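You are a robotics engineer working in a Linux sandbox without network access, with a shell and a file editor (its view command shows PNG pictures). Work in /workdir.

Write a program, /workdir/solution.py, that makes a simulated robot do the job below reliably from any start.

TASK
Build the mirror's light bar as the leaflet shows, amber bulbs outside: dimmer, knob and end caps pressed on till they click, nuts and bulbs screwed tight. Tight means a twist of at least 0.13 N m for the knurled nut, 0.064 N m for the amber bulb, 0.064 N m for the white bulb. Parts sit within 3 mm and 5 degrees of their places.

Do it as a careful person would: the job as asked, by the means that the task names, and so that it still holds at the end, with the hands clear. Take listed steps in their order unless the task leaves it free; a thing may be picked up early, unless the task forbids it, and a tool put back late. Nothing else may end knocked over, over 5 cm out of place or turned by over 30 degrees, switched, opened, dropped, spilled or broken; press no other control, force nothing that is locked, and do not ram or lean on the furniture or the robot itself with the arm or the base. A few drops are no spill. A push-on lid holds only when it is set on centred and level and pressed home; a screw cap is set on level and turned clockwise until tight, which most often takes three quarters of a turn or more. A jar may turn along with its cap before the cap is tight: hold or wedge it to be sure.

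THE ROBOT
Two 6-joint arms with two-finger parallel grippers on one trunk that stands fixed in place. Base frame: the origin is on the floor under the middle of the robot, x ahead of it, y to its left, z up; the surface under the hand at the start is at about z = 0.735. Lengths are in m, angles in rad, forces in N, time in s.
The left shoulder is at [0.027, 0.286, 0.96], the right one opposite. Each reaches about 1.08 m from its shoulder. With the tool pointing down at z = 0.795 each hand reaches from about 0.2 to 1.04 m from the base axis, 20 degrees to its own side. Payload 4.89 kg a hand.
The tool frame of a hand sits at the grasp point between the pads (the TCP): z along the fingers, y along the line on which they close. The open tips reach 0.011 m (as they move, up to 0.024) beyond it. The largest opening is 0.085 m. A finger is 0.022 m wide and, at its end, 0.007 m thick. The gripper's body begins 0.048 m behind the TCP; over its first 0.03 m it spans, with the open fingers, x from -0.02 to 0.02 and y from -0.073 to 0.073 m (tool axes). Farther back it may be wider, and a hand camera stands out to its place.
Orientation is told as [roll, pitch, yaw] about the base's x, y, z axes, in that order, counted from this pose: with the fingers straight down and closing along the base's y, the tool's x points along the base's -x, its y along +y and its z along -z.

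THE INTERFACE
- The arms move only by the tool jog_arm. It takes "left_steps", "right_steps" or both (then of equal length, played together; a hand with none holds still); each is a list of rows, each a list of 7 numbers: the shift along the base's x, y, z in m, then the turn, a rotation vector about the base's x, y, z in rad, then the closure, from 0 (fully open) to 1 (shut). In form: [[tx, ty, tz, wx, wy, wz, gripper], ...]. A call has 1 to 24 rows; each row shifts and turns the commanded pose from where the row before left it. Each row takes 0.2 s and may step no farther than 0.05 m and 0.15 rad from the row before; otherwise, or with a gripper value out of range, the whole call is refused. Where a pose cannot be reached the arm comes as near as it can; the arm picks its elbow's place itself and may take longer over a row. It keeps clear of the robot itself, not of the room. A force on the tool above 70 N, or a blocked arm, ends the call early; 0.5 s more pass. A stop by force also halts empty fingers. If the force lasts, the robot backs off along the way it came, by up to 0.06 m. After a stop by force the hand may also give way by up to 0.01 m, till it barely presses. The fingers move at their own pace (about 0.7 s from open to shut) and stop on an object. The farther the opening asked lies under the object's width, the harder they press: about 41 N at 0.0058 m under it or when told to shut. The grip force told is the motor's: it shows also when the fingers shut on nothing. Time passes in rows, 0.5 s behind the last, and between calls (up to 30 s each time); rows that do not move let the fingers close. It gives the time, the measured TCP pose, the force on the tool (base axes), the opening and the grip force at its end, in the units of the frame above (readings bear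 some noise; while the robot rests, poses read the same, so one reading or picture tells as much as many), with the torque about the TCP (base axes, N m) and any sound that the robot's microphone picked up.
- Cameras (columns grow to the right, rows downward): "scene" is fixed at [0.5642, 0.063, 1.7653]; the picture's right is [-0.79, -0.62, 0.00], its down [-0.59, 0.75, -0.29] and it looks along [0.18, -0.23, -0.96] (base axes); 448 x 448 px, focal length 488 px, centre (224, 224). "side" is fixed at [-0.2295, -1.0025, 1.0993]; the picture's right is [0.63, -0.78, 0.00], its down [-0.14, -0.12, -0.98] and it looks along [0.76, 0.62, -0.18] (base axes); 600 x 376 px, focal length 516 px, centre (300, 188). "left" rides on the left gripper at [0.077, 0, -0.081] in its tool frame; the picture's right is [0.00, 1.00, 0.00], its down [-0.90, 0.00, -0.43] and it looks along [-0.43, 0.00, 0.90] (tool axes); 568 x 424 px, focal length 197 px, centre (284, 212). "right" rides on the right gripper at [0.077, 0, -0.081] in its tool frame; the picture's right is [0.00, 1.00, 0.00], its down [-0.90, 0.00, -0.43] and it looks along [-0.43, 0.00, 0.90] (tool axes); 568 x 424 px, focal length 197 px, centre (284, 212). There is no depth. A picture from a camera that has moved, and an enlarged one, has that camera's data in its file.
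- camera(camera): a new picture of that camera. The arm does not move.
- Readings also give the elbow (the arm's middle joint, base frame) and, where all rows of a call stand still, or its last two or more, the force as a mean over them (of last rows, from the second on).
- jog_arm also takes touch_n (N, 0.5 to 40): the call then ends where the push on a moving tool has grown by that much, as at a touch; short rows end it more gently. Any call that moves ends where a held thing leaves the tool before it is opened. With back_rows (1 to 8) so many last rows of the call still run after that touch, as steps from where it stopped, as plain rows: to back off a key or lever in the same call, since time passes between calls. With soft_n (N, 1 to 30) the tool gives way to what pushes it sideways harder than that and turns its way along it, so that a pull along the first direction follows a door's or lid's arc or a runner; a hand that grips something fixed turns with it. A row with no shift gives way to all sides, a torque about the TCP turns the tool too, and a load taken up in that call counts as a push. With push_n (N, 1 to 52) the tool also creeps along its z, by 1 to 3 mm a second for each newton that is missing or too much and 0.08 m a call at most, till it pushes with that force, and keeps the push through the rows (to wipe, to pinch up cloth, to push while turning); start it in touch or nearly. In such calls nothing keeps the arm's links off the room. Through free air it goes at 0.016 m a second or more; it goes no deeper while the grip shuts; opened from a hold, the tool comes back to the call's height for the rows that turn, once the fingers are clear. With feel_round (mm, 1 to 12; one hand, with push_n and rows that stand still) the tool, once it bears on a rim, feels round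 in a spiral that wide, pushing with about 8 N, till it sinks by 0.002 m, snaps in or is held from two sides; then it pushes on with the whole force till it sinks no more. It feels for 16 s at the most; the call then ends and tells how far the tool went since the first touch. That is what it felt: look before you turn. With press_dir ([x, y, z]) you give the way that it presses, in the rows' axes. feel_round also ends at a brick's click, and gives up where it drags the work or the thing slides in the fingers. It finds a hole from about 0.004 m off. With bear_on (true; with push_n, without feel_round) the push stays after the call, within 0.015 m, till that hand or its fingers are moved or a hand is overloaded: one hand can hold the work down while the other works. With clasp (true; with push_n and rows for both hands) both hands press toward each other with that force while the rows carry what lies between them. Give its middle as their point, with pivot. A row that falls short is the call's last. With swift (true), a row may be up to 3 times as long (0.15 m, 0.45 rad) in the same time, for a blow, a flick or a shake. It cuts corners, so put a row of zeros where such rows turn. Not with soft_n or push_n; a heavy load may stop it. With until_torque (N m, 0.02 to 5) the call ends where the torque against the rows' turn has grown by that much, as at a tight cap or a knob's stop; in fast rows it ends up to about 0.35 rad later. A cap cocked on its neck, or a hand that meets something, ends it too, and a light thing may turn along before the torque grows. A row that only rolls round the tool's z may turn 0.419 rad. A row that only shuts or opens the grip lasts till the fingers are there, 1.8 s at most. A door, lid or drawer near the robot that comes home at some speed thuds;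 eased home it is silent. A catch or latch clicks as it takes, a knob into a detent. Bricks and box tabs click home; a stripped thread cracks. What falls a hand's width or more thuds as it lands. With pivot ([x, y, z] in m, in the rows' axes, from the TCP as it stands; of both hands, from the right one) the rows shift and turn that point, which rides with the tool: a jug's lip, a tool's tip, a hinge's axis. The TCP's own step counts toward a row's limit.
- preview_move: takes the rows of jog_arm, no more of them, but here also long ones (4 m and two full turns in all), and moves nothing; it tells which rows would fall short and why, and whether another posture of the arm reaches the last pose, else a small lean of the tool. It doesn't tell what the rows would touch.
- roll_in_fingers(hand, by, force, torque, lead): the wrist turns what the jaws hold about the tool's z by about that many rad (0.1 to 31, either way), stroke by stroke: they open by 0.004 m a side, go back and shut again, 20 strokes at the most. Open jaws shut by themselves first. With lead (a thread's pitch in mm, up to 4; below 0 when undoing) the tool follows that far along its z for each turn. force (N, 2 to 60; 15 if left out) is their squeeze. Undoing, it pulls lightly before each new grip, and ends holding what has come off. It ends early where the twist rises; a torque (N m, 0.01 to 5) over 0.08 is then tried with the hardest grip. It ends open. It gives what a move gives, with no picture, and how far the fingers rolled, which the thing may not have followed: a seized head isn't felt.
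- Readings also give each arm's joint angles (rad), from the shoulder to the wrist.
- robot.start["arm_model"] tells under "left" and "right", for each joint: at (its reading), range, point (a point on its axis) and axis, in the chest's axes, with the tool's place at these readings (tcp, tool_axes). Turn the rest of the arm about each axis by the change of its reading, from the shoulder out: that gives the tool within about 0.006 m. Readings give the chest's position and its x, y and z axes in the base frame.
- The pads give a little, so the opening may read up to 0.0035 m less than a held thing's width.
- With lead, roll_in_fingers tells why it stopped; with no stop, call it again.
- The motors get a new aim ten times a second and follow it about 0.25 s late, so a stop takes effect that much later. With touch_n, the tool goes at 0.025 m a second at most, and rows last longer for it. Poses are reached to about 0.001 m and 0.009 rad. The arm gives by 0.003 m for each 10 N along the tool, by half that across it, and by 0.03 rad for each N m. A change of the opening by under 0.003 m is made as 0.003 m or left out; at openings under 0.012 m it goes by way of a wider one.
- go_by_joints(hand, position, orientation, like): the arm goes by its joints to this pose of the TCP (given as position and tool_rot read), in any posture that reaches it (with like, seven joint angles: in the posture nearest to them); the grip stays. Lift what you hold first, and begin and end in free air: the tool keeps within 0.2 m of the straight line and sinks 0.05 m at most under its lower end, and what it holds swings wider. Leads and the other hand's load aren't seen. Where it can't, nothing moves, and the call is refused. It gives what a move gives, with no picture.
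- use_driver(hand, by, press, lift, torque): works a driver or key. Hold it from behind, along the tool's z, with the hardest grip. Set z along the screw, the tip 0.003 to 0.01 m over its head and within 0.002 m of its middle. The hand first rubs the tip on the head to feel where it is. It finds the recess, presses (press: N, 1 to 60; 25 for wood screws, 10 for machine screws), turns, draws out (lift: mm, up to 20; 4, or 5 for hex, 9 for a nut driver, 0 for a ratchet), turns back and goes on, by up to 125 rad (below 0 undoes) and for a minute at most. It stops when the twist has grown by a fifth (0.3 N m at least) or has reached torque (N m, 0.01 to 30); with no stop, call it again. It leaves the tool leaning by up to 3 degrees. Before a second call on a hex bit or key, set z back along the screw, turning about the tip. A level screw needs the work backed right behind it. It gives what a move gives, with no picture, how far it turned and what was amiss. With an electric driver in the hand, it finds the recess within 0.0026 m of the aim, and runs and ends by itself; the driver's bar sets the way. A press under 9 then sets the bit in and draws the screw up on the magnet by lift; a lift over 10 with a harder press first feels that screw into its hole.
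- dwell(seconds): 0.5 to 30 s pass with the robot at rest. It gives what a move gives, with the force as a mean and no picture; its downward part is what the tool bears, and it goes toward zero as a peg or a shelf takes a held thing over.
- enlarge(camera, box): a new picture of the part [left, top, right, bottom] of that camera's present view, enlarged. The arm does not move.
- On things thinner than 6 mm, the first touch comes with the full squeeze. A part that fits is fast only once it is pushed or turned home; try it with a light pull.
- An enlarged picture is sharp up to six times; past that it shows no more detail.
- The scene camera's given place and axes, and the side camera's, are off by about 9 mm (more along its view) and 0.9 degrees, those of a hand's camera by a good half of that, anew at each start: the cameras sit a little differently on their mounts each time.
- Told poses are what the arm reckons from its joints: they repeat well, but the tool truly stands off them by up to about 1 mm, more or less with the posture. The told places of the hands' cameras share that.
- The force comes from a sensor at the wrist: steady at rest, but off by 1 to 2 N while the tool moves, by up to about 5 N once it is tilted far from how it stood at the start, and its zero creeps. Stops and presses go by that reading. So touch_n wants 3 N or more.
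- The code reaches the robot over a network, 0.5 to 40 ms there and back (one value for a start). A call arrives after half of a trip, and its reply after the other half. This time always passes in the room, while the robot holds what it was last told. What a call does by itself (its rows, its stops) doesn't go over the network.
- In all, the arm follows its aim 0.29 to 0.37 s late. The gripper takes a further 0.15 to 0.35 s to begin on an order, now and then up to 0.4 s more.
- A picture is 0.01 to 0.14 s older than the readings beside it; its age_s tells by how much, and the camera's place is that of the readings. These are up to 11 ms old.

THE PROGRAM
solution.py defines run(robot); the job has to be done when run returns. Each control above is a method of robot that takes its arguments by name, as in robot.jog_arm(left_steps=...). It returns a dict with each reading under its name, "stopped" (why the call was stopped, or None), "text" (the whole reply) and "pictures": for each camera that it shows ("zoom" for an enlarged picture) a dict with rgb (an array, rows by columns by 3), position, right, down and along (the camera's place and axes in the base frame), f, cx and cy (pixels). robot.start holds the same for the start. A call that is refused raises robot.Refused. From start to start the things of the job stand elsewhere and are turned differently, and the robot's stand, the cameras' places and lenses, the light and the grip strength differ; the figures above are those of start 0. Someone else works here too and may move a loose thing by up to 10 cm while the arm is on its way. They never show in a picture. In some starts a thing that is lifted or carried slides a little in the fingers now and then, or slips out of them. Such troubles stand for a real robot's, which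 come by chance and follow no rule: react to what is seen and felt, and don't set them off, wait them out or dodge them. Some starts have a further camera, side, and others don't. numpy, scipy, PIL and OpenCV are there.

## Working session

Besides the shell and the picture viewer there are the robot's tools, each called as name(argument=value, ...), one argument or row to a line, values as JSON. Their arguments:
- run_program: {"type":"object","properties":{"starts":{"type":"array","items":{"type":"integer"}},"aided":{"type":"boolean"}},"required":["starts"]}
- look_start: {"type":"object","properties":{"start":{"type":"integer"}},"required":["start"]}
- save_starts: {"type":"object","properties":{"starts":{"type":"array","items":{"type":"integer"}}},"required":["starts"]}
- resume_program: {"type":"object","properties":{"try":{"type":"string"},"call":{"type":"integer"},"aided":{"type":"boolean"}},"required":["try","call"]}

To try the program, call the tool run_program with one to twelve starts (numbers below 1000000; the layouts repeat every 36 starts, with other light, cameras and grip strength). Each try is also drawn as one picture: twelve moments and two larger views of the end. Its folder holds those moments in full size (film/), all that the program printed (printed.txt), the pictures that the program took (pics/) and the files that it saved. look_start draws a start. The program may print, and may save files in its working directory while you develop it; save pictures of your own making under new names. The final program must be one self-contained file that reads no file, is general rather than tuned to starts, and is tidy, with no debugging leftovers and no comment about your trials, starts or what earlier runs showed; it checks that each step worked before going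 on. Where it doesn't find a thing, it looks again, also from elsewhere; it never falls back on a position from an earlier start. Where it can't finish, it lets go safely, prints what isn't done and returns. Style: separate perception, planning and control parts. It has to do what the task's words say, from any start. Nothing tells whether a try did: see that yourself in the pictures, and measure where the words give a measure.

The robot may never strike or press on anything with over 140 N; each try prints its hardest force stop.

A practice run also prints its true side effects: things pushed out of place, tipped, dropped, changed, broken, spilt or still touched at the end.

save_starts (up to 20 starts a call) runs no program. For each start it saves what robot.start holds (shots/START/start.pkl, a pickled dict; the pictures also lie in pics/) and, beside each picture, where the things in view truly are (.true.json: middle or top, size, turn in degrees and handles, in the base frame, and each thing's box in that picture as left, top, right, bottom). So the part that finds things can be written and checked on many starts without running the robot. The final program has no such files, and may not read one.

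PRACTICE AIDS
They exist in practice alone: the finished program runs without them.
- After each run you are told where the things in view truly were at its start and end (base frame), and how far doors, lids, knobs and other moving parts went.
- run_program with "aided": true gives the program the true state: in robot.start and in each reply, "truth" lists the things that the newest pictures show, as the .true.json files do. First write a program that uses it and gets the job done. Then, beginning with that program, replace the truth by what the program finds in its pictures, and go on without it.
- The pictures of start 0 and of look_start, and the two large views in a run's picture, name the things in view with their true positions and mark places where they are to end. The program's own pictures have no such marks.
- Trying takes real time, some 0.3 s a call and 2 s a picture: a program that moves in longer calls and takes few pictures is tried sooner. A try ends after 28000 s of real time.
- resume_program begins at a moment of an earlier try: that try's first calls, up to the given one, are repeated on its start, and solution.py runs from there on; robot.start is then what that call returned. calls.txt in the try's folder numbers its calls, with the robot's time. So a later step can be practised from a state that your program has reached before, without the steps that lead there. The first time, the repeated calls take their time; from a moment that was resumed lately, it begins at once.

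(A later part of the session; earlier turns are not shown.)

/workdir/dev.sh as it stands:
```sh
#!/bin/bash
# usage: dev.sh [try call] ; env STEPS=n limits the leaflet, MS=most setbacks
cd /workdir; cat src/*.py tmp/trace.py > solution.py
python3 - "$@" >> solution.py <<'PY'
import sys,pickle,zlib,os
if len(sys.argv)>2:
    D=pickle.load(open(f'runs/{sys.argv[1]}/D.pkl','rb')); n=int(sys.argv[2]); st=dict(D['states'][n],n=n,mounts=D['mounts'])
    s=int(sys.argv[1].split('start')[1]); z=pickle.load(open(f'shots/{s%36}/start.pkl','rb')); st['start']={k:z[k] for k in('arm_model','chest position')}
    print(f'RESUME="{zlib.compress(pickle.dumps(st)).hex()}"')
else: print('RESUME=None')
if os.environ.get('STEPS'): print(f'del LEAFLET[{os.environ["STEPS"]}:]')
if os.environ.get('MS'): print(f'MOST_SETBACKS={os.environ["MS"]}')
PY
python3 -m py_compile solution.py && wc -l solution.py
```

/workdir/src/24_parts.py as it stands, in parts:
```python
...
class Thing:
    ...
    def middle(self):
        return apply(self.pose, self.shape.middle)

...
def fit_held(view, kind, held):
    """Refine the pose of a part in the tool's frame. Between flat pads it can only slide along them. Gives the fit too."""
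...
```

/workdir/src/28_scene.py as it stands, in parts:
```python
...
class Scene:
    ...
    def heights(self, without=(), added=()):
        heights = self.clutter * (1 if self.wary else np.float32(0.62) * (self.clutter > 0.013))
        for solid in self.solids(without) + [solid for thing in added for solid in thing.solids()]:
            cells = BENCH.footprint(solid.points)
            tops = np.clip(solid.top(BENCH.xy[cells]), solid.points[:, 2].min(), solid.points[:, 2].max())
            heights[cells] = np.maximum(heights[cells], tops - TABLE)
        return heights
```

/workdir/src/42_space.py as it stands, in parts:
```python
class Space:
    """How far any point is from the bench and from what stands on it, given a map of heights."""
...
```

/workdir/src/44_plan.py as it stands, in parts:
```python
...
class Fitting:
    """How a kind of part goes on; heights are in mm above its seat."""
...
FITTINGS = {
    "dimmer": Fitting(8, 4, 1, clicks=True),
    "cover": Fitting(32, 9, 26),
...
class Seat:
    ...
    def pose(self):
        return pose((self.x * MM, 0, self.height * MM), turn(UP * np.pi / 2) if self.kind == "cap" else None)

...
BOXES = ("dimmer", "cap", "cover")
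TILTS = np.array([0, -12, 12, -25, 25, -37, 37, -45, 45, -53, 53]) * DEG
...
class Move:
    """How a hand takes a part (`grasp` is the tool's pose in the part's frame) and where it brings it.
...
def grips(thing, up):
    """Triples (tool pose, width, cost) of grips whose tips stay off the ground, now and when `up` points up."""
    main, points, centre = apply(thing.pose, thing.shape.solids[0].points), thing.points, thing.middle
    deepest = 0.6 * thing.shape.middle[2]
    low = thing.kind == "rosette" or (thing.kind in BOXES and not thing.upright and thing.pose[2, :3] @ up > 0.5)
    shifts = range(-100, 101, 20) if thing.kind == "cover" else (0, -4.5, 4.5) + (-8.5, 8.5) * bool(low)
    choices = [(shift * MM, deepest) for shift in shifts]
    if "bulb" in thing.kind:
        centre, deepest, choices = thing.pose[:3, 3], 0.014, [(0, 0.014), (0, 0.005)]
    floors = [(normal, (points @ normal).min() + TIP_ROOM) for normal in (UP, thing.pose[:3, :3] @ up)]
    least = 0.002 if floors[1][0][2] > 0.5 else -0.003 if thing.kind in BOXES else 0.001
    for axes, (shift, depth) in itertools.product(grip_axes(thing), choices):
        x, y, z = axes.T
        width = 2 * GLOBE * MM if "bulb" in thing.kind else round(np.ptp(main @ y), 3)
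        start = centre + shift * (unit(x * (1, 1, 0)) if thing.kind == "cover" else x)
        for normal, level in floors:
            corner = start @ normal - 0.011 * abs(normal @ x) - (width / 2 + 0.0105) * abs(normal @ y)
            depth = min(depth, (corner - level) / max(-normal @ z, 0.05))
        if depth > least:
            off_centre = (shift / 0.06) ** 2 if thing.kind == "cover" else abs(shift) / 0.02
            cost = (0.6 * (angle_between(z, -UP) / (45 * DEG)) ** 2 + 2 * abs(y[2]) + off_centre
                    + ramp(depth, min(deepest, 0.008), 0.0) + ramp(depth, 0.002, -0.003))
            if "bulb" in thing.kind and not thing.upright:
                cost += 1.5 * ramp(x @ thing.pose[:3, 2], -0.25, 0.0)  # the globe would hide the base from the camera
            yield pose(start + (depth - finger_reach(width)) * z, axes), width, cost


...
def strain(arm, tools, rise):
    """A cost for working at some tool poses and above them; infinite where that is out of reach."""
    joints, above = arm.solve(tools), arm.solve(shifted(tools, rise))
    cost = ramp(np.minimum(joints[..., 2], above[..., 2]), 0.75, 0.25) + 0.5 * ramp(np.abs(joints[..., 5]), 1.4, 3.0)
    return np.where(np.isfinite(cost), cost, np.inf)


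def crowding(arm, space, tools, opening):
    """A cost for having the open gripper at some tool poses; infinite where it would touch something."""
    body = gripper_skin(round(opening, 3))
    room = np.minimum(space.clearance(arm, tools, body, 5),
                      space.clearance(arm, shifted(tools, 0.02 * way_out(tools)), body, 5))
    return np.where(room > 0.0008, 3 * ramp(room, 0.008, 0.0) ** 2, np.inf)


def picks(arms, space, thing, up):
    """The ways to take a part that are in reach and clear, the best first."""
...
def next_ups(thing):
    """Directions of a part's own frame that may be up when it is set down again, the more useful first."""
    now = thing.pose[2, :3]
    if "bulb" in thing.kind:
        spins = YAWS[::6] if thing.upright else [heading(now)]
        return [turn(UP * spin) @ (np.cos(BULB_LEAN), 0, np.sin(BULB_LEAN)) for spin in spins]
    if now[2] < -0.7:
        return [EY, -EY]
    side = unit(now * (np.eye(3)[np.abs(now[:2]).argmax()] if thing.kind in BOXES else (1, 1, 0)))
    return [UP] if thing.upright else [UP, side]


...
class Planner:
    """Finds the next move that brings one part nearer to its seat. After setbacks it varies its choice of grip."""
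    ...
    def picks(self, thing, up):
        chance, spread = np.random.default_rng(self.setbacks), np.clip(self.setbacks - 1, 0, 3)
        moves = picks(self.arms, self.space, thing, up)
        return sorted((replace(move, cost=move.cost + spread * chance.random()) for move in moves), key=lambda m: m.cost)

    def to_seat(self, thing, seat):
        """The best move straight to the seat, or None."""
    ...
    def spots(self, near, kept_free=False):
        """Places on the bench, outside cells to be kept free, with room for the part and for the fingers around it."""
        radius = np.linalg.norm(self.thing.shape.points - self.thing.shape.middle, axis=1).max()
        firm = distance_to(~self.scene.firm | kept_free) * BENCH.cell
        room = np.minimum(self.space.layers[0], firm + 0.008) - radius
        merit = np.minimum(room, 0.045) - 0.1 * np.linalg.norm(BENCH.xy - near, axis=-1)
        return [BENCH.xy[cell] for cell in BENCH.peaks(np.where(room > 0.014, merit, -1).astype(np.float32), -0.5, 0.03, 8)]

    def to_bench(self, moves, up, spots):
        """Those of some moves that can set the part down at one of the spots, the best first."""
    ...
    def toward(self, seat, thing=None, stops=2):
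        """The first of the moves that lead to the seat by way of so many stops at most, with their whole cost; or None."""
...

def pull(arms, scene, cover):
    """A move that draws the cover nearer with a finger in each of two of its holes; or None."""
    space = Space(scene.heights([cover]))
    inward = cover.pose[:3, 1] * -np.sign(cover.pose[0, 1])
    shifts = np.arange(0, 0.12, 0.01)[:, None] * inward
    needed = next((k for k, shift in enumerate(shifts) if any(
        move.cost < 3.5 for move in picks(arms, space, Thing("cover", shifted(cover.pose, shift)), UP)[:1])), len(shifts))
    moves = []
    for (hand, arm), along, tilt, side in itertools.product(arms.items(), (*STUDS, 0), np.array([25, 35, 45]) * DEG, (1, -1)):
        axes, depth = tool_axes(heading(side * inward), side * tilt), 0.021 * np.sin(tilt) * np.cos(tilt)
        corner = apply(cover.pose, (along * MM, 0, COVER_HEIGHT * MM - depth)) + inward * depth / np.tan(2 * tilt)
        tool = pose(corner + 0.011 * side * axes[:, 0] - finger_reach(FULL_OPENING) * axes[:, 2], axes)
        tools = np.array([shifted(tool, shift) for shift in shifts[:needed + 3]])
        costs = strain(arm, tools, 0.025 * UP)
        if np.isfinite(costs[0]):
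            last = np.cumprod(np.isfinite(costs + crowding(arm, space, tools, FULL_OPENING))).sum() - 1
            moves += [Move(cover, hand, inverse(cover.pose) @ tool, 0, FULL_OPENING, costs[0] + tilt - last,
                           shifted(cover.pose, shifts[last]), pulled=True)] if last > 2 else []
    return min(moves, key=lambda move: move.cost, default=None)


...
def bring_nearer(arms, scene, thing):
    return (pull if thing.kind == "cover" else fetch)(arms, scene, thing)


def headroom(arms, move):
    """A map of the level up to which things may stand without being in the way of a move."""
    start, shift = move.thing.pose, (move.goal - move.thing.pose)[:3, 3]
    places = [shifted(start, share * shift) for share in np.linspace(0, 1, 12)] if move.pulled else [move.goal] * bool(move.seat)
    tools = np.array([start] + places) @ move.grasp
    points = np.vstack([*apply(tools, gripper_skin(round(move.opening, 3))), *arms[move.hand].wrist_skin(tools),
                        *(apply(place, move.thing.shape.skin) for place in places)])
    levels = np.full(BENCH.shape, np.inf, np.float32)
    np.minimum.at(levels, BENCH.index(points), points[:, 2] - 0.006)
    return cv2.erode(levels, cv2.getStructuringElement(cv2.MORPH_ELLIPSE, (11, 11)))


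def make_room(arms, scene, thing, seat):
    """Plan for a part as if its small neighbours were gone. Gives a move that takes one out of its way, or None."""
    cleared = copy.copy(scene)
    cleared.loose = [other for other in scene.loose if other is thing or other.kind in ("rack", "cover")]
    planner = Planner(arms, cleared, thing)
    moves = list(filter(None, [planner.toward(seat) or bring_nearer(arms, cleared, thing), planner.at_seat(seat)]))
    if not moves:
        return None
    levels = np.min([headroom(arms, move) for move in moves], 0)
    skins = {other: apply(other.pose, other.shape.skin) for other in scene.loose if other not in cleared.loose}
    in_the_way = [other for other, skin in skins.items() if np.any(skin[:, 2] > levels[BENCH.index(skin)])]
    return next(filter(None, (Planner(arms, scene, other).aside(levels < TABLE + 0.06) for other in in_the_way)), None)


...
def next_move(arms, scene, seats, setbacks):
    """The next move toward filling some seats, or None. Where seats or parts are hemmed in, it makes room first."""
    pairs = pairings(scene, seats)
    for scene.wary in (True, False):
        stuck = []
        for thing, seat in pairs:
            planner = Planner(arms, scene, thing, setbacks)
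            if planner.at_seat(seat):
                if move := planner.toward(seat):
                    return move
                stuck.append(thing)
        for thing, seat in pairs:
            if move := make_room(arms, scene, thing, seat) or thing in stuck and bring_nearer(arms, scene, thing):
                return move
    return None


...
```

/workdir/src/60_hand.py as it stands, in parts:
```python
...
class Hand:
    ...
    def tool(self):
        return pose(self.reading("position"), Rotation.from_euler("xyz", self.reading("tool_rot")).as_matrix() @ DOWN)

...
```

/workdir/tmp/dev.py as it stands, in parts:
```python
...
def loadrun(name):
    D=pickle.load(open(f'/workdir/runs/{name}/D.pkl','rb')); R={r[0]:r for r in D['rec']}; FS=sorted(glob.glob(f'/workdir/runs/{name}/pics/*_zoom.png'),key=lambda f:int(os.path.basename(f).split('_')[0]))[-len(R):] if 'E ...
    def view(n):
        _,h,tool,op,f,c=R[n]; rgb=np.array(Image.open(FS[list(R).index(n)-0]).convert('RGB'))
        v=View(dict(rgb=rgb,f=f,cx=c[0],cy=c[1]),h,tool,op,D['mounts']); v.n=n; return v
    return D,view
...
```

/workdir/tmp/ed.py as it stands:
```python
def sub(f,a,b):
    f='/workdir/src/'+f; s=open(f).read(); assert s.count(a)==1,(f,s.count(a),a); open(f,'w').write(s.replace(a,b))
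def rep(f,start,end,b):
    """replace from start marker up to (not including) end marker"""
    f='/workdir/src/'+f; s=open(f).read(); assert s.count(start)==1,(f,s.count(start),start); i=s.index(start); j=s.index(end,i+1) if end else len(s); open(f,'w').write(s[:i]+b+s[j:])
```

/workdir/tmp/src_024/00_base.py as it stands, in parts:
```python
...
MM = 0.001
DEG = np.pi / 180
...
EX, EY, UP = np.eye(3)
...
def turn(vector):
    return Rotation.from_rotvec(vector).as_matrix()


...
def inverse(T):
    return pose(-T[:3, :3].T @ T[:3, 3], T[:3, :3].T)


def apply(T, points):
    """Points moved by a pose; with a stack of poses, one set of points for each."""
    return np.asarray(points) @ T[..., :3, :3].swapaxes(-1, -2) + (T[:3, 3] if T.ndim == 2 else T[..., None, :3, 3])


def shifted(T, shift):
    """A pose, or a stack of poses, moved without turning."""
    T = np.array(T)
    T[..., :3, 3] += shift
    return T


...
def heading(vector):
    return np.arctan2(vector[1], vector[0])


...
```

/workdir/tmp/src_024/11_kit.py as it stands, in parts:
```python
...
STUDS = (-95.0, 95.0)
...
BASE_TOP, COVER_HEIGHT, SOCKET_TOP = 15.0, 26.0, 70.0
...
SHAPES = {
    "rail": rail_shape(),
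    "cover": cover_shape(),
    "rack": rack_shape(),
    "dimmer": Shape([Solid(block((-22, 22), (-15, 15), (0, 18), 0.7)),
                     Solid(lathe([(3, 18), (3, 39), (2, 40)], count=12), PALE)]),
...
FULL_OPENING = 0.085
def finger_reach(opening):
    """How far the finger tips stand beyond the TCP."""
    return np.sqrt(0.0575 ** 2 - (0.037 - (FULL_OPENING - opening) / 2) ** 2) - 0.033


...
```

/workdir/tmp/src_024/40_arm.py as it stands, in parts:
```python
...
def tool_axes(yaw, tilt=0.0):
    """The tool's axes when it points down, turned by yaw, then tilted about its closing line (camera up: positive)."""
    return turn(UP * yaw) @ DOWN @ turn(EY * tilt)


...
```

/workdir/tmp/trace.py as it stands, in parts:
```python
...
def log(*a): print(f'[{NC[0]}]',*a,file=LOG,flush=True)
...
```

```bash
cd /workdir && ls runs | tail -40 | tr '\n' ' '; cat src/24_parts.py | sed -n '/^def fit_held/,/^def [a-z]/p'; cat > tmp/h1.py <<'E'
import re,glob,sys,numpy as np,collections
R=collections.defaultdict(list)
for f in sorted(glob.glob('/workdir/runs/0[2-9]*/log.txt')):
    run=f.split('/')[-2]; cur=None
    for l in open(f):
        if 'MOVE' in l: cur=dict(run=run,n=l.split(']')[0][1:],fits=[],ins=[],kind=l.split('s ',1)[1].split(' right')[0].split(' left')[0],hand='L' if ' left ' in l else 'R'); R[cur['kind']].append(cur)
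        m=re.search(r'held .* fit \[(.*?)\] sup (\S+)',l)
        if m and cur: cur['fits'].append((np.array(m.group(1).split(),float),float(m.group(2))))
        m=re.search(r'inserted (\w+) \[(.*?)\]',l)
        if m and cur: cur['ins'].append((m.group(1)[0],np.array(m.group(2).split(),float)))
for k in sys.argv[1:]:
    for c in R[k]:
        if c['ins']: print(k[:3],c['run'].replace('_start','_'),c['n'],c['hand'],' '.join(f"{np.round(x[[0,1,2,4]],1).tolist()}{s:.1f}".replace(' ','') for x,s in c['fits'][:2]),'|',' '.join(a+str(np.round(x[:3],1).tolist()).replace(' ','') for a,x in c['ins']))
E
python3 tmp/h1.py cap dimmer knob
```

```text
019_start21 019_start32 019_start33 019_start5 019_start7 019_start9 020_start0 020_start10 020_start12 020_start15 020_start16 020_start21 020_start26 020_start32 020_start33 020_start34 020_start5 020_start9 021_start0 022_start1 022_start2 022_start3 022_start4 023_start1 024_start10 024_start11 024_start12 024_start13 024_start14 024_start15 024_start16 024_start5 024_start6 024_start7 024_start8 024_start9 025_start0 025_start15 025_start16 025_start5 def fit_held(view, kind, held):
    """Refine the pose of a part in the tool's frame. Between flat pads it can only slide along them. Gives the fit too."""
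    shape, pivot = SHAPES[kind], pose(apply(held, np.zeros(3) if "bulb" in kind else SHAPES[kind].middle))
    wobble = 0.1 if "bulb" in kind else 0.01
    fingers = [Solid(points).moved(inverse(held)) for points in gripper_pieces(view.opening)[:6]]
    to_camera = inverse(view.mounts[view.hand])

    def placed(x):
        return pivot @ nudge(x) @ inverse(pivot) @ held

    fit = fit_edges([Sighting(view, shape, lambda x: to_camera @ placed(x), fingers, in_hand=True)],
                    (0.003, 0.0005, 0.002, wobble, 0.1, wobble), np.array([3, 2, 1.2, 1]) * MM)
    return placed(fit.x), fit


def find_on_axis(views, kind, place, top, others):
cap 021_0 140 R [-0.0,0.0,0.8,-4.0]0.6 [-0.3,0.1,0.5,-0.4]0.6 | F[0.8,5.7,16.8] F[2.1,5.0,17.4] F[1.2,-1.8,22.7]
cap 021_0 230 R [-0.3,0.1,1.1,-4.9]0.5 | T[0.4,0.5,0.6]
cap 021_0 283 R [0.1,-0.1,0.1,-0.8]0.9 | T[0.1,0.4,3.2]
cap 022_1 306 R [-0.0,-0.3,0.2,-0.8]1.0 | T[1.2,0.2,-6.9]
cap 022_1 329 L [-0.8,-0.0,0.6,-3.2]0.9 | T[-0.4,-0.6,-6.2]
cap 022_2 229 L [-0.1,0.1,0.0,-0.2]0.9 | T[0.3,-0.7,-1.5]
cap 022_2 250 R [-0.5,0.2,0.6,-1.4]1.0 | T[0.4,0.3,-0.4]
cap 022_3 151 R [-0.2,-0.2,1.1,-5.3]0.6 | T[-0.1,0.5,-2.8]
cap 022_4 141 R [-0.2,-0.0,0.7,-2.2]1.0 | T[1.0,0.2,0.4]
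cap 022_4 272 R [-0.5,0.0,0.8,-1.3]0.8 | T[0.5,0.1,-0.3]
cap 024_11 161 R [-0.2,0.3,0.3,-1.6]0.5 [0.0,0.2,0.2,-1.4]1.0 | T[0.3,-0.4,1.6]
cap 024_11 185 R [-0.4,0.1,0.6,-2.1]0.9 [-0.4,0.1,0.6,-2.1]1.0 | T[-0.2,-0.2,0.4]
cap 024_12 157 R [-0.3,0.0,0.3,-1.4]0.8 [-0.1,0.3,0.0,-2.2]1.0 | T[-0.0,0.1,-0.5]
cap 024_12 226 R [-0.6,-0.2,0.6,-1.0]1.0 [-0.2,0.2,-1.5,6.2]0.6 | T[-0.5,-0.8,4.4]
cap 024_14 180 L [-0.5,0.0,0.7,-1.8]0.9 [-0.5,0.0,0.7,-1.9]1.0 | T[0.4,0.0,-5.9]
cap 024_14 240 R [0.3,-0.1,0.4,-3.6]0.9 [0.3,-0.1,0.4,-3.5]0.8 | T[-0.1,1.1,-4.4]
cap 024_14 353 R [-0.6,0.1,0.8,-3.3]1.0 [-0.6,0.1,0.7,-3.3]0.8 | T[0.1,-0.1,-5.1]
cap 025_0 171 R [-0.3,0.1,0.2,-0.8]0.9 [-0.3,0.1,0.1,-1.0]0.9 | T[0.2,-0.4,-0.1]
cap 025_0 224 R [-0.0,0.1,0.1,-0.5]1.0 [-0.1,0.1,0.1,-0.1]0.6 | T[0.2,0.4,0.9]
cap 025_16 330 L [1.9,-0.1,1.9,-3.5]0.9 [-0.3,-0.1,0.3,-0.2]0.9 | F[-0.7,-2.9,12.6] F[2.5,-1.1,12.4] T[-0.8,0.3,2.1]
cap 025_16 420 R [-0.9,0.0,0.6,-0.5]1.0 [-0.7,-0.0,0.4,-1.0]0.8 | T[0.1,-0.3,0.6]
cap 025_5 165 R [-0.2,0.2,-0.1,-1.5]1.0 [-0.3,0.3,-0.0,-1.5]1.0 | T[0.4,0.1,0.1]
cap 025_5 248 R [0.2,0.1,-0.0,-1.5]0.9 [0.2,0.0,0.9,-5.3]0.5 | T[-0.1,0.2,0.4]
dim 021_0 54 R [-0.5,-0.0,0.0,0.5]0.7 | T[0.8,0.2,-0.1]
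dim 022_1 111 R [-0.2,-0.2,0.2,-0.3]0.7 | T[0.4,0.0,-0.6]
dim 022_2 53 R [-0.7,-0.1,0.7,1.0]0.7 | T[0.5,-0.1,0.2]
dim 022_3 55 R [-0.5,-0.2,1.2,-0.5]0.7 | T[0.3,-0.3,-0.1]
dim 022_4 66 R [-0.8,0.2,0.7,0.7]0.7 | T[0.9,0.2,0.0]
dim 024_11 54 R [-1.9,0.0,2.7,-4.5]0.7 [-0.0,0.2,0.1,-0.2]0.7 | T[0.5,-1.3,-4.0]
dim 024_12 53 R [-0.6,-0.0,0.6,0.2]0.7 [-1.0,0.0,0.9,0.6]0.5 | T[0.7,-0.1,-0.6]
dim 024_14 52 R [-1.2,-0.3,1.3,0.6]0.7 [-1.6,-0.4,1.6,0.7]0.5 | T[1.7,-2.8,0.0]
dim 025_0 54 R [-0.6,0.2,0.1,0.5]0.7 [-0.8,0.2,0.2,0.5]0.6 | T[-1.1,0.6,3.5]
dim 025_15 54 R [-0.4,0.4,0.3,0.7]0.7 [-0.8,0.5,0.7,0.7]0.5 | T[4.3,-1.1,3.9]
dim 025_16 53 R [-0.7,-0.0,0.6,-0.5]0.7 [-0.9,0.0,0.7,0.7]0.5 | T[-0.7,-2.6,3.4]
dim 025_5 54 R [-0.5,0.5,0.2,0.3]0.7 [-0.4,0.6,0.1,0.3]0.5 | T[-3.3,-0.1,3.6]
kno 021_0 265 R [-0.6,-0.2,0.3,-1.2]0.9 | T[0.7,-0.0,-0.4]
kno 022_1 212 R [-0.4,-0.1,0.3,-1.2]0.9 | T[1.0,0.6,-7.5]
kno 022_2 273 R [-1.2,0.0,1.2,-1.2]1.0 | T[1.5,-0.4,-7.1]
kno 022_3 172 R [-0.5,0.1,0.6,-0.5]0.8 | T[0.9,-0.0,-6.0]
kno 022_4 163 R [-1.1,-0.2,1.4,-0.4]0.9 | T[1.4,0.9,-6.7]
kno 024_11 359 R [-1.0,-0.1,0.8,-1.9]0.9 [-1.3,-0.1,0.9,-1.1]0.9 | T[0.8,0.2,-3.2]
kno 024_12 192 R [-0.8,-0.5,0.9,-0.8]1.0 [-0.8,-0.4,0.9,-0.5]1.0 | T[0.6,0.3,-5.1]
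kno 024_14 375 R [-1.0,-0.2,1.2,0.2]0.9 [-1.2,-0.1,1.5,0.1]1.0 | T[0.9,0.3,-6.4]
kno 025_0 150 R [-0.5,-0.1,0.5,-1.2]1.0 [-0.6,-0.1,0.5,-1.0]1.0 | T[-0.1,-0.2,0.9]
kno 025_15 175 R [-0.3,0.4,0.5,-0.1]0.9 [-0.4,0.4,0.6,0.0]0.9 | T[0.2,0.3,1.1]
kno 025_16 288 R [-0.2,0.1,0.8,-0.9]1.0 [-0.3,0.1,0.9,-0.8]1.0 | T[0.3,-0.2,1.0]
kno 025_5 200 R [0.1,0.5,0.3,-0.7]1.0 [0.0,0.5,0.3,-0.4]1.0 | T[0.2,0.2,0.8]
```

```bash
cd /workdir && cat > tmp/h2.py <<'E'
exec(open('/workdir/tmp/h1.py').read().split('for k in sys.argv')[0].replace("0[2-9]*","0[1-9]*"))
for k in R:
    for c in R[k]:
        if 'bulb' in k: continue
        if any(abs(x[0]+x[2])*.707>1.0 and s>0.45 for x,s in c['fits']): print(k[:3],c['run'].replace('_start','_'),c['n'],c['hand'],' '.join(f"{np.round(x[[0,1,2,4]],1).tolist()}{s:.1f}".replace(' ','') for x,s in c['fits'][:3]),'|',' '.join(a+str(np.round(x[:3],1).tolist()).replace(' ','') for a,x in c['ins']))
print({k:len([c for c in R[k] if c['fits']]) for k in R})
E
python3 tmp/h2.py
```

```text
cov 022_2 72 R [0.1,-0.2,0.5,0.0]0.8 [0.2,-0.0,2.1,-1.6]0.6 | F[3.0,4.9,3.4] T[0.2,0.2,1.4]
cov 024_11 78 R [0.4,0.6,-3.3,-0.0]0.7 [-0.4,0.0,3.2,-0.5]0.9 | T[0.2,0.5,0.6]
cov 025_16 232 R [1.3,-0.1,-3.4,0.4]0.9 [0.1,0.1,-0.1,0.4]0.9 | T[0.4,0.5,4.2]
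cap 024_11 148 R [0.6,0.1,1.0,1.6]1.0 | 
cap 024_12 226 R [-0.6,-0.2,0.6,-1.0]1.0 [-0.2,0.2,-1.5,6.2]0.6 | T[-0.5,-0.8,4.4]
cap 025_16 330 L [1.9,-0.1,1.9,-3.5]0.9 [-0.3,-0.1,0.3,-0.2]0.9 [-0.4,-0.1,0.3,-0.5]0.9 | F[-0.7,-2.9,12.6] F[2.5,-1.1,12.4] T[-0.8,0.3,2.1]
sle 024_12 376 R [-0.1,0.1,0.5,-0.5]0.9 [-1.7,0.2,3.7,6.2]0.8 | T[0.4,0.4,1.7]
{'dimmer': 26, 'cover': 12, 'nut': 27, 'cap': 57, 'knob': 17, 'rosette': 42, 'sleeve': 36, 'amber bulb': 18, 'white bulb': 16}
```

```bash
cd /workdir && cat > tmp/e1.py <<'E'
exec(open('/workdir/tmp/ed.py').read())
rep('24_parts.py','def fit_held','    wobble =','''def fit_held(view, kind, held):
    """Refine the pose of a part in the tool's frame: it may slide along the pads, most of all downward. Gives the fit too."""
    shape, down = SHAPES[kind], -view.tool[2, :3]
    pivot = pose(apply(held, np.zeros(3) if "bulb" in kind else shape.middle), turn(EY * np.arctan2(down[0], down[2])))
''')
sub('24_parts.py','(0.003, 0.0005, 0.002, wobble, 0.1, wobble)','(0.0008, 0.0005, 0.004, wobble, 0.1 if "bulb" in kind else 0.03, wobble)')
sub('44_plan.py','''    least = 0.002 if floors[1][0][2] > 0.5 else -0.003 if thing.kind in BOXES else 0.001
''','''    least = 0.002 if floors[1][0][2] > 0.5 else 0.001 if thing.kind == "rosette" or "bulb" in thing.kind else -0.003
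''')
sub('44_plan.py','''        return [EY, -EY]
''','''        return [EY, -EY] + [EX, -EX] * (thing.kind not in BOXES)
''')
E
python3 tmp/e1.py; sed -n '/^def fit_edges/,/^class\|^def [a-eg-z]/p' src/20_view.py; grep -n "def loadrun" -A14 tmp/dev.py; cat > tmp/h3.py <<'E'
exec(open('/workdir/tmp/dev.py').read())
import glob,collections
R=collections.defaultdict(list)
for run in [d.split('/')[-2] for d in sorted(glob.glob('/workdir/runs/02[45]_*/D.pkl'))]:
    D,view=loadrun(run); last={}
    for e in D['ev']:
        if e[0]=='held':
            try: v=view(e[1])
            except Exception as ex: continue
            held,fit=fit_held(v,e[2],e[3]); P=SHAPES[e[2]].points
            s=np.linalg.norm(apply(held,P)-apply(e[3],P),axis=1).max()
            R[e[2].split()[-1]].append(np.r_[fit.x[:3]/MM,fit.x[4]/DEG])
            if s>0.002 and 'bulb' not in e[2]: print(run,e[1],e[2],np.r_[fit.x[:3]/MM,fit.x[3:]/DEG].round(1),round(fit.support,2),round(s/MM,1))
for k,v in R.items(): print(k,len(v),np.median(v,0).round(2),np.std(v,0).round(2))
E
python3 tmp/h3.py
```

```text
def fit_edges(sightings, sigmas, reaches):
    """Find the numbers, near zero within their sigmas, that lay the shapes' outlines on the pictures' edges."""
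    sigmas = np.asarray(sigmas, float)
    x, normal = np.zeros(len(sigmas)), np.eye(len(sigmas))
    for reach in reaches:
        edges = [find_edges(s.view, s.shape, s.to_camera(x * sigmas), reach, s.blockers, s.in_hand) for s in sightings]
        tried = sum(e.tried for e in edges)
        if sum(len(e.points) for e in edges) < 8:
            return Fit(x * sigmas, 0.0, 0, sigmas)
        scales = np.concatenate([s.view.f / apply(s.to_camera(x * sigmas), e.points)[:, 2]
                                 for s, e in zip(sightings, edges)])

        def misses(x):
            return np.concatenate([
                np.sum((s.view.pixels(apply(s.to_camera(x * sigmas), e.points)) - e.found) * e.normals, 1)
                for s, e in zip(sightings, edges)])

        noise = np.hypot(0.7, 0.0002 * scales)
        miss = misses(x)
        jacobian = np.array([(misses(x + 1e-3 * axis) - miss) * 1e3 for axis in np.eye(len(x))]).T
        step = np.zeros(len(x))
        for width in np.geomspace(0.7, 0.2, 6):
            weight = 1 / (1 + ((miss + jacobian @ step) / np.maximum(width * reach * scales, 0.6)) ** 2) ** 2
            weight /= 4 * noise ** 2
            normal = jacobian.T @ (weight[:, None] * jacobian) + np.eye(len(x))
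            step = -np.linalg.solve(normal, jacobian.T @ (weight * miss) + x)
        x = x + step
    close = np.abs(misses(x)) < np.hypot(1.0, 0.0005 * scales)
    return Fit(x * sigmas, close.sum() / max(tried, 1), int(close.sum()),
               np.sqrt(np.diag(np.linalg.inv(normal))) * sigmas)
57:def loadrun(name):
58-    D=pickle.load(open(f'/workdir/runs/{name}/D.pkl','rb')); R={r[0]:r for r in D['rec']}; FS=sorted(glob.glob(f'/workdir/runs/{name}/pics/*_zoom.png'),key=lambda f:int(os.path.basename(f).split('_')[0]))[-len(R):] if 'END' in open(f'/workdir/runs/{name}/log.txt').read()[-30:] else None
59-    def view(n):
60-        _,h,tool,op,f,c=R[n]; rgb=np.array(Image.open(FS[list(R).index(n)-0]).convert('RGB'))
61-        v=View(dict(rgb=rgb,f=f,cx=c[0],cy=c[1]),h,tool,op,D['mounts']); v.n=n; return v
62-    return D,view
63-def overlay(D,v):
64-    im=v.rgb.copy()
65-    for e in D['ev']:
66-        if e[1]!=v.n: continue
67-        if e[0]=='rail':
68-            sc=Scene(); sc.rail=e[2]; sc.built=[Thing(*a) for a in e[3]]; im=draw(v,[(sc.rail_shape,sc.rail)],img=im)
69-        if e[0]=='held': im=draw(v,[(SHAPES[e[2]],v.tool@e[3])],img=im,col=(0,255,0))
70-        if e[0]=='part': im=draw(v,[(SHAPES[e[2]],e[4])],img=im,col=(0,255,255))
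71-    cv2.putText(im,str(v.n),(3,14),0,0.5,(255,0,0),2); return im
024_start11 88 cover [ 0.4  0.6 -3.6  0.1 -0.4  0.2] 0.72 4.8
024_start11 90 cover [-0.4  0.   3.3  0.1 -0.3 -0.1] 0.87 4.3
024_start12 85 cover [-0.2 -0.4  0.2 -0.1 -0.5 -0.1] 0.8 2.0
025_start0 89 cover [-0.3 -0.  -0.3 -0.1 -0.7 -0. ] 0.77 2.6
025_start15 114 cover [0.1 0.1 0.9 0.3 0.4 0.3] 0.62 2.6
025_start16 241 cover [-0.3 -0.1 -3.8 -0.   0.5  0.1] 0.88 5.3
025_start16 326 cap [ 1.   0.   2.   0.   5.2 -0. ] 1.0 3.5
025_start16 340 cap [ 0.1 -0.   3.9  0.2 -0.1 -0.2] 0.98 4.0
025_start5 93 cover [-0.1  0.1 -1.9  0.   0.9  0.2] 0.87 5.0
025_start5 95 cover [-0.1  0.1 -0.9  0.  -0.5  0. ] 0.84 2.7
dimmer 21 [-0.31  0.16  0.27  0.48] [0.33 0.23 0.31 0.24]
cover 14 [-0.11  0.05 -0.16 -0.09] [0.19 0.25 1.76 0.45]
nut 30 [-0.19  0.09  0.23 -0.14] [0.13 0.19 0.63 0.11]
cap 51 [-0.43  0.03  0.35 -0.47] [0.37 0.13 0.7  1.23]
knob 19 [-0.19  0.11  0.35 -0.04] [0.2  0.28 0.36 0.17]
rosette 48 [ 0.42  0.27 -0.43 -0.13] [0.17 0.26 0.31 0.39]
sleeve 42 [-0.19  0.13  0.14 -0.12] [0.18 0.37 0.39 0.12]
bulb 43 [ 0.19  0.    0.01 -0.03] [0.31 0.2  0.61 2.99]
```

```bash
cd /workdir && cat > tmp/e1.py <<'E'
exec(open('/workdir/tmp/ed.py').read())
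sub('44_plan.py','Fitting(8, 4, 1, clicks=True)','Fitting(8, 6.3, 1, clicks=True)')
rep('44_plan.py','''

def pull(arms, scene, cover):''','def headroom','''
    def pull(self, seat):
        """A move that draws the cover nearer with a finger in each of two of its holes; or None."""
        cover, moves = self.thing, []
        inward = cover.pose[:3, 1] * -np.sign(cover.pose[0, 1])
        shifts = np.arange(0, 0.12, 0.01)[:, None] * inward
        lifts = (self.to_seat(Thing("cover", shifted(cover.pose, shift)), seat) for shift in shifts)
        needed = next((k for k, lift in enumerate(lifts) if lift and lift.cost < 6), len(shifts))
        for (hand, arm), along, tilt, side in itertools.product(self.arms.items(), (*STUDS, 0), TILTS[4:9:2], (1, -1)):
            axes, depth = tool_axes(heading(side * inward), side * tilt), 0.021 * np.sin(tilt) * np.cos(tilt)
            corner = apply(cover.pose, (along * MM, 0, COVER_HEIGHT * MM - depth)) + inward * depth / np.tan(2 * tilt)
            tool = pose(corner + 0.011 * side * axes[:, 0] - finger_reach(FULL_OPENING) * axes[:, 2], axes)
            tools = np.array([shifted(tool, shift) for shift in shifts[:needed + 3]])
            costs = strain(arm, tools, 0.025 * UP)
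            last = np.cumprod(np.isfinite(costs + crowding(arm, self.space, tools, FULL_OPENING))).sum() - 1
            if last > 2:
                moves.append(Move(cover, hand, inverse(cover.pose) @ tool, 0, FULL_OPENING, costs[0] + tilt - last,
                                  shifted(cover.pose, shifts[last]), pulled=True))
        return min(moves, key=lambda move: move.cost, default=None)

    def fetch(self):
        """A move that brings the part nearer by a grip that is askew, so that the closing fingers turn it; or None."""
        thing, space, up, moves = self.thing, Space(self.scene.heights()), next_ups(self.thing)[-1], []
        for skew in np.array([15, -15, 30, -30, 45, -45]) * DEG:
            turned = Thing(thing.kind, pose(thing.middle, turn(UP * skew)) @ pose(-thing.middle) @ thing.pose)
            for move in [move for move in self.picks(turned, up) if move.width < 0.05][:25]:
                extra = crowding(self.arms[move.hand], space, (turned.pose @ move.grasp)[None], FULL_OPENING)[0]
                if np.isfinite(extra):
                    moves.append(replace(move, opening=FULL_OPENING, cost=move.cost + extra + 2 * abs(skew)))
        for move in self.to_bench(moves, up, self.spots((0.66, thing.middle[1]))):
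            askew = inverse(thing.pose) @ move.thing.pose
            return replace(move, thing=thing, grasp=askew @ move.grasp, askew=askew)
        return None

    def nearer(self, seat):
        """A move for a part that no plain grip can bring to its seat, or None."""
        return self.pull(seat) if self.thing.kind == "cover" else self.fetch()


''')
sub('44_plan.py','planner.toward(seat) or bring_nearer(arms, cleared, thing)','planner.toward(seat) or planner.nearer(seat)')
sub('44_plan.py','thing in stuck and bring_nearer(arms, scene, thing):','thing in stuck and Planner(arms, scene, thing).nearer(seat):')
E
python3 tmp/e1.py; python3 tmp/p5.py 025_start16 190 2;python3 tmp/p5.py 025_start16 53 2; python3 tmp/p5.py 024_start11 287 4; python3 tmp/p1.py
```

```text
025_start16 190 2s cov:R-2.1(25,25)pull0.03
025_start16 53 12s sle:R0.2(12,12)> cov:R-2.6(25,25)pull0.04 kno:R0.8(12,12)> cap:R0.3> cov:R-5.2(25,25)pull0.07
024_start11 287 8s kno:R8.2(37,53)> kno:L3.9(37,53)>
0 26s dim:R3.4(45,45)> cap:R5.0(45,45)> amb:L0.0(0,1)> cap:R4.5(45,45)> whi:L4.1(37,36)
5 27s dim:R3.4(45,45)> cap:R6.5> cap:R4.9(53,37)> kno:R2.5(12,12)> amb:L0.8(37,37)> cap:R6.5(45,45)> whi:L3.9(18,69)
9 29s dim:R3.4(45,45)> cap:R6.9(12,12)> cap:L6.9> cap:R5.0(45,45)> cap:R4.9(53,37)> amb:R3.4(48,38)
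10 32s dim:R4.8> dim:R3.3(45,45)> cap:L3.1(25,25)> cap:R6.3> cap:R5.0(45,45)> whi:L3.4(0,71)n amb:L5.2(41,38)>
12 32s dim:R7.1(37,53)> nut:R2.2(12,12)> cap:R4.9(53,37)> cap:R6.8(12,12)> cap:L4.7(45,45)>
15 28s dim:R3.7(45,45)> cov:R-3.6(25,25)skew0pull0.04 cap:R5.5(45,45)> cap:L9.0(12,12)n> cap:L5.1(53,37)> amb:L3.9(37,34)> amb:L4.8(22,19)n> whi:L3.1(30,57)
16 33s dim:R3.5(45,45)> sle:R0.2(12,12)> cov:R-2.6(25,25)skew0pull0.04 cap:R0.3> kno:R0.8(12,12)> cov:R-4.5(25,25)skew0pull0.06 cap:R6.9(37,53)> cap:L6.2> cap:R4.5(53,37)> amb:L5.0(30,69)
21 25s dim:R3.3(45,45)> cap:R6.9> cap:R4.9(53,37)> cap:L3.9(37,37)skew30> cap:L5.0(45,45)> whi:L3.1(28,69) amb:R3.3(28,66)
26 23s dim:R4.9> dim:R3.4(45,45)>
32 28s dim:R3.3(37,53)> cap:R8.3(12,12)> cap:R5.8(45,45)> whi:L3.5(37,38)
33 29s dim:R3.4(45,45)> cap:L8.5(25,25)> cap:R6.9> cap:R5.1(53,37)> cap:L5.7(53,37)>
34 25s dim:R4.9> dim:R3.4(45,45)> cap:R7.1> cap:L7.8(25,25)> cap:R5.0(45,45)> cap:L4.9(53,37)>
```

```bash
cd /workdir && python3 - <<'E'
exec(open('/workdir/tmp/ed.py').read())
sub('44_plan.py','''        for (hand, arm), along, tilt, side in itertools.product(self.arms.items(), (*STUDS, 0), TILTS[4:9:2], (1, -1)):
''','''        ways = itertools.product(self.arms.items(), (*STUDS, 0), np.radians((25, 35, 45)), (1, -1))
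        for (hand, arm), along, tilt, side in ways:
''')
E
MS=5 ./dev.sh; rm -rf tmp/src_026; cp -r src tmp/src_026
```

```text
2318 solution.py
```

run_program(
  starts=[15,5,21,10],
)

```text
start 15: the program ran to its end; ended at 2016 s after 660 calls; force stops 0; side effects: none; picture: runs/026_start15/film.png
truly, at the start (base frame, m): lamp rail middle [0.85, -0.168, 0.77], turned -91.0 degrees; steel cover middle [1.011, -0.171, 0.748], turned -95.0 degrees; brass rosette middle [0.665, 0.197, 0.74], turned 88.0 degrees; lamp sleeve middle [0.722, -0.287, 0.746], turned 29.0 degrees; brass rosette middle [0.726, -0.024, 0.74], turned -151.0 degrees; lamp sleeve middle [0.76, -0.419, 0.746], turned 99.0 degrees; brass rosette middle [0.691, -0.119, 0.74], turned -84.0 degrees; lamp sleeve middle [1.005, -0.488, 0.746], turned 116.0 degrees; brass rosette middle [0.758, -0.133, 0.74], turned 81.0 degrees; lamp sleeve middle [0.864, -0.482, 0.746], turned 141.0 degrees; dimmer module middle [0.713, -0.504, 0.75], turned 171.0 degrees; knurled nut middle [0.68, -0.234, 0.743], turned -17.0 degrees; end cap middle [0.907, 0.186, 0.743], turned 91.0 degrees; knurled nut middle [0.917, -0.187, 0.743], turned 1.0 degrees; end cap middle [0.956, -0.396, 0.743], turned -88.0 degrees; dimmer knob middle [0.782, -0.287, 0.743], turned -68.0 degrees
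truly, at the end (base frame, m): lamp rail middle [0.851, -0.167, 0.77], turned -92.0 degrees; steel cover middle [0.851, -0.168, 0.763], turned -92.0 degrees; brass rosette middle [0.854, -0.025, 0.781], turned 179.0 degrees; lamp sleeve middle [0.855, -0.024, 0.797], turned 11.0 degrees; brass rosette middle [0.852, -0.12, 0.781], turned -136.0 degrees; lamp sleeve middle [0.851, -0.119, 0.797], turned 127.0 degrees; brass rosette middle [0.849, -0.215, 0.781], turned -37.0 degrees; lamp sleeve middle [0.847, -0.309, 0.797], turned 112.0 degrees; brass rosette middle [0.846, -0.309, 0.781], turned -141.0 degrees; lamp sleeve middle [0.85, -0.214, 0.797], turned -146.0 degrees; dimmer module middle [0.851, -0.167, 0.77], turned 88.0 degrees; knurled nut middle [0.848, -0.262, 0.784], turned -32.0 degrees; end cap middle [0.856, 0.031, 0.764], turned 88.0 degrees; knurled nut middle [0.853, -0.072, 0.784], turned -58.0 degrees; end cap middle [0.845, -0.364, 0.764], turned 88.0 degrees; dimmer knob middle [0.851, -0.167, 0.787], turned 13.0 degrees
Setback: a place is out of reach.
Setback: a place is out of reach.
The light bar is built.

start 5: the program ran to its end; ended at 1610 s after 520 calls; force stops 0; side effects: none; picture: runs/026_start5/film.png
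truly, at the start (base frame, m): lamp rail middle [0.83, -0.265, 0.77], turned -90.0 degrees; steel cover middle [0.922, -0.217, 0.748], turned 89.0 degrees; brass rosette middle [0.682, -0.102, 0.74], turned -73.0 degrees; lamp sleeve middle [1.034, -0.433, 0.746], turned 0.0 degrees; brass rosette middle [0.716, -0.272, 0.74], turned 112.0 degrees; lamp sleeve middle [0.714, -0.489, 0.746], turned -173.0 degrees; brass rosette middle [0.72, -0.179, 0.74], turned 151.0 degrees; lamp sleeve middle [0.605, -0.347, 0.746], turned -129.0 degrees; brass rosette middle [0.695, -0.422, 0.74], turned -21.0 degrees; lamp sleeve middle [0.974, -0.532, 0.746], turned -104.0 degrees; dimmer module middle [0.644, -0.656, 0.75], turned 168.0 degrees; knurled nut middle [0.75, -0.339, 0.743], turned 177.0 degrees; end cap middle [0.992, 0.011, 0.743], turned 166.0 degrees; knurled nut middle [0.713, -0.33, 0.743], turned -98.0 degrees; end cap middle [0.787, -0.528, 0.743], turned -112.0 degrees; dimmer knob middle [0.998, -0.632, 0.743], turned 155.0 degrees
truly, at the end (base frame, m): lamp rail middle [0.831, -0.266, 0.77], turned -90.0 degrees; steel cover middle [0.831, -0.266, 0.763], turned 90.0 degrees; brass rosette middle [0.831, -0.124, 0.781], turned -67.0 degrees; lamp sleeve middle [0.832, -0.219, 0.797], turned 49.0 degrees; brass rosette middle [0.831, -0.314, 0.781], turned 99.0 degrees; lamp sleeve middle [0.831, -0.314, 0.797], turned 134.0 degrees; brass rosette middle [0.831, -0.219, 0.781], turned 4.0 degrees; lamp sleeve middle [0.832, -0.124, 0.797], turned 21.0 degrees; brass rosette middle [0.831, -0.409, 0.781], turned -8.0 degrees; lamp sleeve middle [0.83, -0.409, 0.797], turned 164.0 degrees; dimmer module middle [0.832, -0.266, 0.77], turned -90.0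 degrees; knurled nut middle [0.831, -0.361, 0.784], turned -98.0 degrees; end cap middle [0.832, -0.069, 0.764], turned -90.0 degrees; knurled nut middle [0.831, -0.171, 0.784], turned 107.0 degrees; end cap middle [0.831, -0.464, 0.764], turned 90.0 degrees; dimmer knob middle [0.832, -0.266, 0.787], turned 90.0 degrees
The light bar is built.

start 21: the program ran to its end; ended at 1947 s after 612 calls; force stops 0; side effects: none; picture: runs/026_start21/film.png
truly, at the start (base frame, m): lamp rail middle [0.836, -0.116, 0.77], turned -90.0 degrees; steel cover middle [0.928, -0.096, 0.748], turned -93.0 degrees; brass rosette middle [0.75, 0.026, 0.74], turned -133.0 degrees; lamp sleeve middle [0.933, -0.362, 0.746], turned 51.0 degrees; brass rosette middle [0.66, 0.025, 0.74], turned 39.0 degrees; lamp sleeve middle [0.643, -0.166, 0.746], turned 14.0 degrees; brass rosette middle [0.706, -0.061, 0.74], turned -8.0 degrees; lamp sleeve middle [1.025, -0.474, 0.746], turned -123.0 degrees; brass rosette middle [0.754, -0.222, 0.74], turned -80.0 degrees; lamp sleeve middle [0.92, -0.427, 0.746], turned -109.0 degrees; dimmer module middle [0.658, -0.346, 0.75], turned 2.0 degrees; knurled nut middle [0.698, -0.196, 0.743], turned 131.0 degrees; end cap middle [1.057, 0.131, 0.743], turned -58.0 degrees; knurled nut middle [0.732, -0.152, 0.743], turned -56.0 degrees; end cap middle [0.835, -0.427, 0.743], turned 165.0 degrees; dimmer knob middle [0.822, -0.357, 0.743], turned -85.0 degrees
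truly, at the end (base frame, m): lamp rail middle [0.836, -0.116, 0.77], turned -90.0 degrees; steel cover middle [0.836, -0.116, 0.763], turned -90.0 degrees; brass rosette middle [0.836, 0.027, 0.781], turned 76.0 degrees; lamp sleeve middle [0.836, -0.068, 0.797], turned 126.0 degrees; brass rosette middle [0.836, -0.069, 0.781], turned -114.0 degrees; lamp sleeve middle [0.836, 0.027, 0.797], turned -48.0 degrees; brass rosette middle [0.835, -0.164, 0.781], turned 113.0 degrees; lamp sleeve middle [0.836, -0.258, 0.797], turned -120.0 degrees; brass rosette middle [0.836, -0.258, 0.781], turned -65.0 degrees; lamp sleeve middle [0.836, -0.164, 0.797], turned -36.0 degrees; dimmer module middle [0.836, -0.116, 0.77], turned 90.0 degrees; knurled nut middle [0.836, -0.211, 0.784], turned -148.0 degrees; end cap middle [0.836, 0.082, 0.764], turned 90.0 degrees; knurled nut middle [0.836, -0.021, 0.784], turned -109.0 degrees; end cap middle [0.835, -0.313, 0.764], turned 90.0 degrees; dimmer knob middle [0.836, -0.116, 0.787], turned -146.0 degrees
Setback: the nut is not where it was.
Setback: the cap is not where it was.
The light bar is built.

start 10: the program ran to its end; ended at 1851 s after 606 calls; force stops 0; side effects: none; picture: runs/026_start10/film.png
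truly, at the start (base frame, m): lamp rail middle [0.827, -0.113, 0.77], turned 89.0 degrees; steel cover middle [0.96, -0.175, 0.748], turned -90.0 degrees; brass rosette middle [0.724, 0.043, 0.74], turned 54.0 degrees; lamp sleeve middle [0.626, -0.297, 0.746], turned -90.0 degrees; brass rosette middle [0.604, -0.032, 0.74], turned -133.0 degrees; lamp sleeve middle [0.637, -0.472, 0.746], turned -58.0 degrees; brass rosette middle [0.685, -0.07, 0.74], turned -116.0 degrees; lamp sleeve middle [1.023, -0.491, 0.746], turned 95.0 degrees; brass rosette middle [0.743, -0.228, 0.74], turned -92.0 degrees; lamp sleeve middle [0.822, -0.428, 0.746], turned -20.0 degrees; dimmer module middle [0.907, -0.451, 0.75], turned 57.0 degrees; knurled nut middle [0.648, -0.382, 0.743], turned -70.0 degrees; end cap middle [0.945, 0.071, 0.749], turned -100.0 degrees; knurled nut middle [0.691, -0.265, 0.743], turned 76.0 degrees; end cap middle [0.734, -0.461, 0.743], turned 113.0 degrees; dimmer knob middle [0.751, -0.31, 0.743], turned -103.0 degrees
truly, at the end (base frame, m): lamp rail middle [0.828, -0.111, 0.77], turned 89.0 degrees; steel cover middle [0.829, -0.111, 0.763], turned -91.0 degrees; brass rosette middle [0.831, 0.031, 0.781], turned -96.0 degrees; lamp sleeve middle [0.83, 0.031, 0.797], turned -152.0 degrees; brass rosette middle [0.829, -0.064, 0.781], turned -43.0 degrees; lamp sleeve middle [0.827, -0.159, 0.797], turned -106.0 degrees; brass rosette middle [0.827, -0.159, 0.781], turned 0.0 degrees; lamp sleeve middle [0.826, -0.254, 0.797], turned 63.0 degrees; brass rosette middle [0.825, -0.254, 0.781], turned 23.0 degrees; lamp sleeve middle [0.828, -0.064, 0.797], turned 146.0 degrees; dimmer module middle [0.829, -0.111, 0.77], turned 89.0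 degrees; knurled nut middle [0.827, -0.206, 0.784], turned -152.0 degrees; end cap middle [0.825, -0.309, 0.764], turned 89.0 degrees; knurled nut middle [0.83, -0.016, 0.784], turned 93.0 degrees; end cap middle [0.832, 0.086, 0.764], turned 89.0 degrees; dimmer knob middle [0.829, -0.111, 0.787], turned -14.0 degrees
Setback: the cap is not where it was.
The light bar is built.
```

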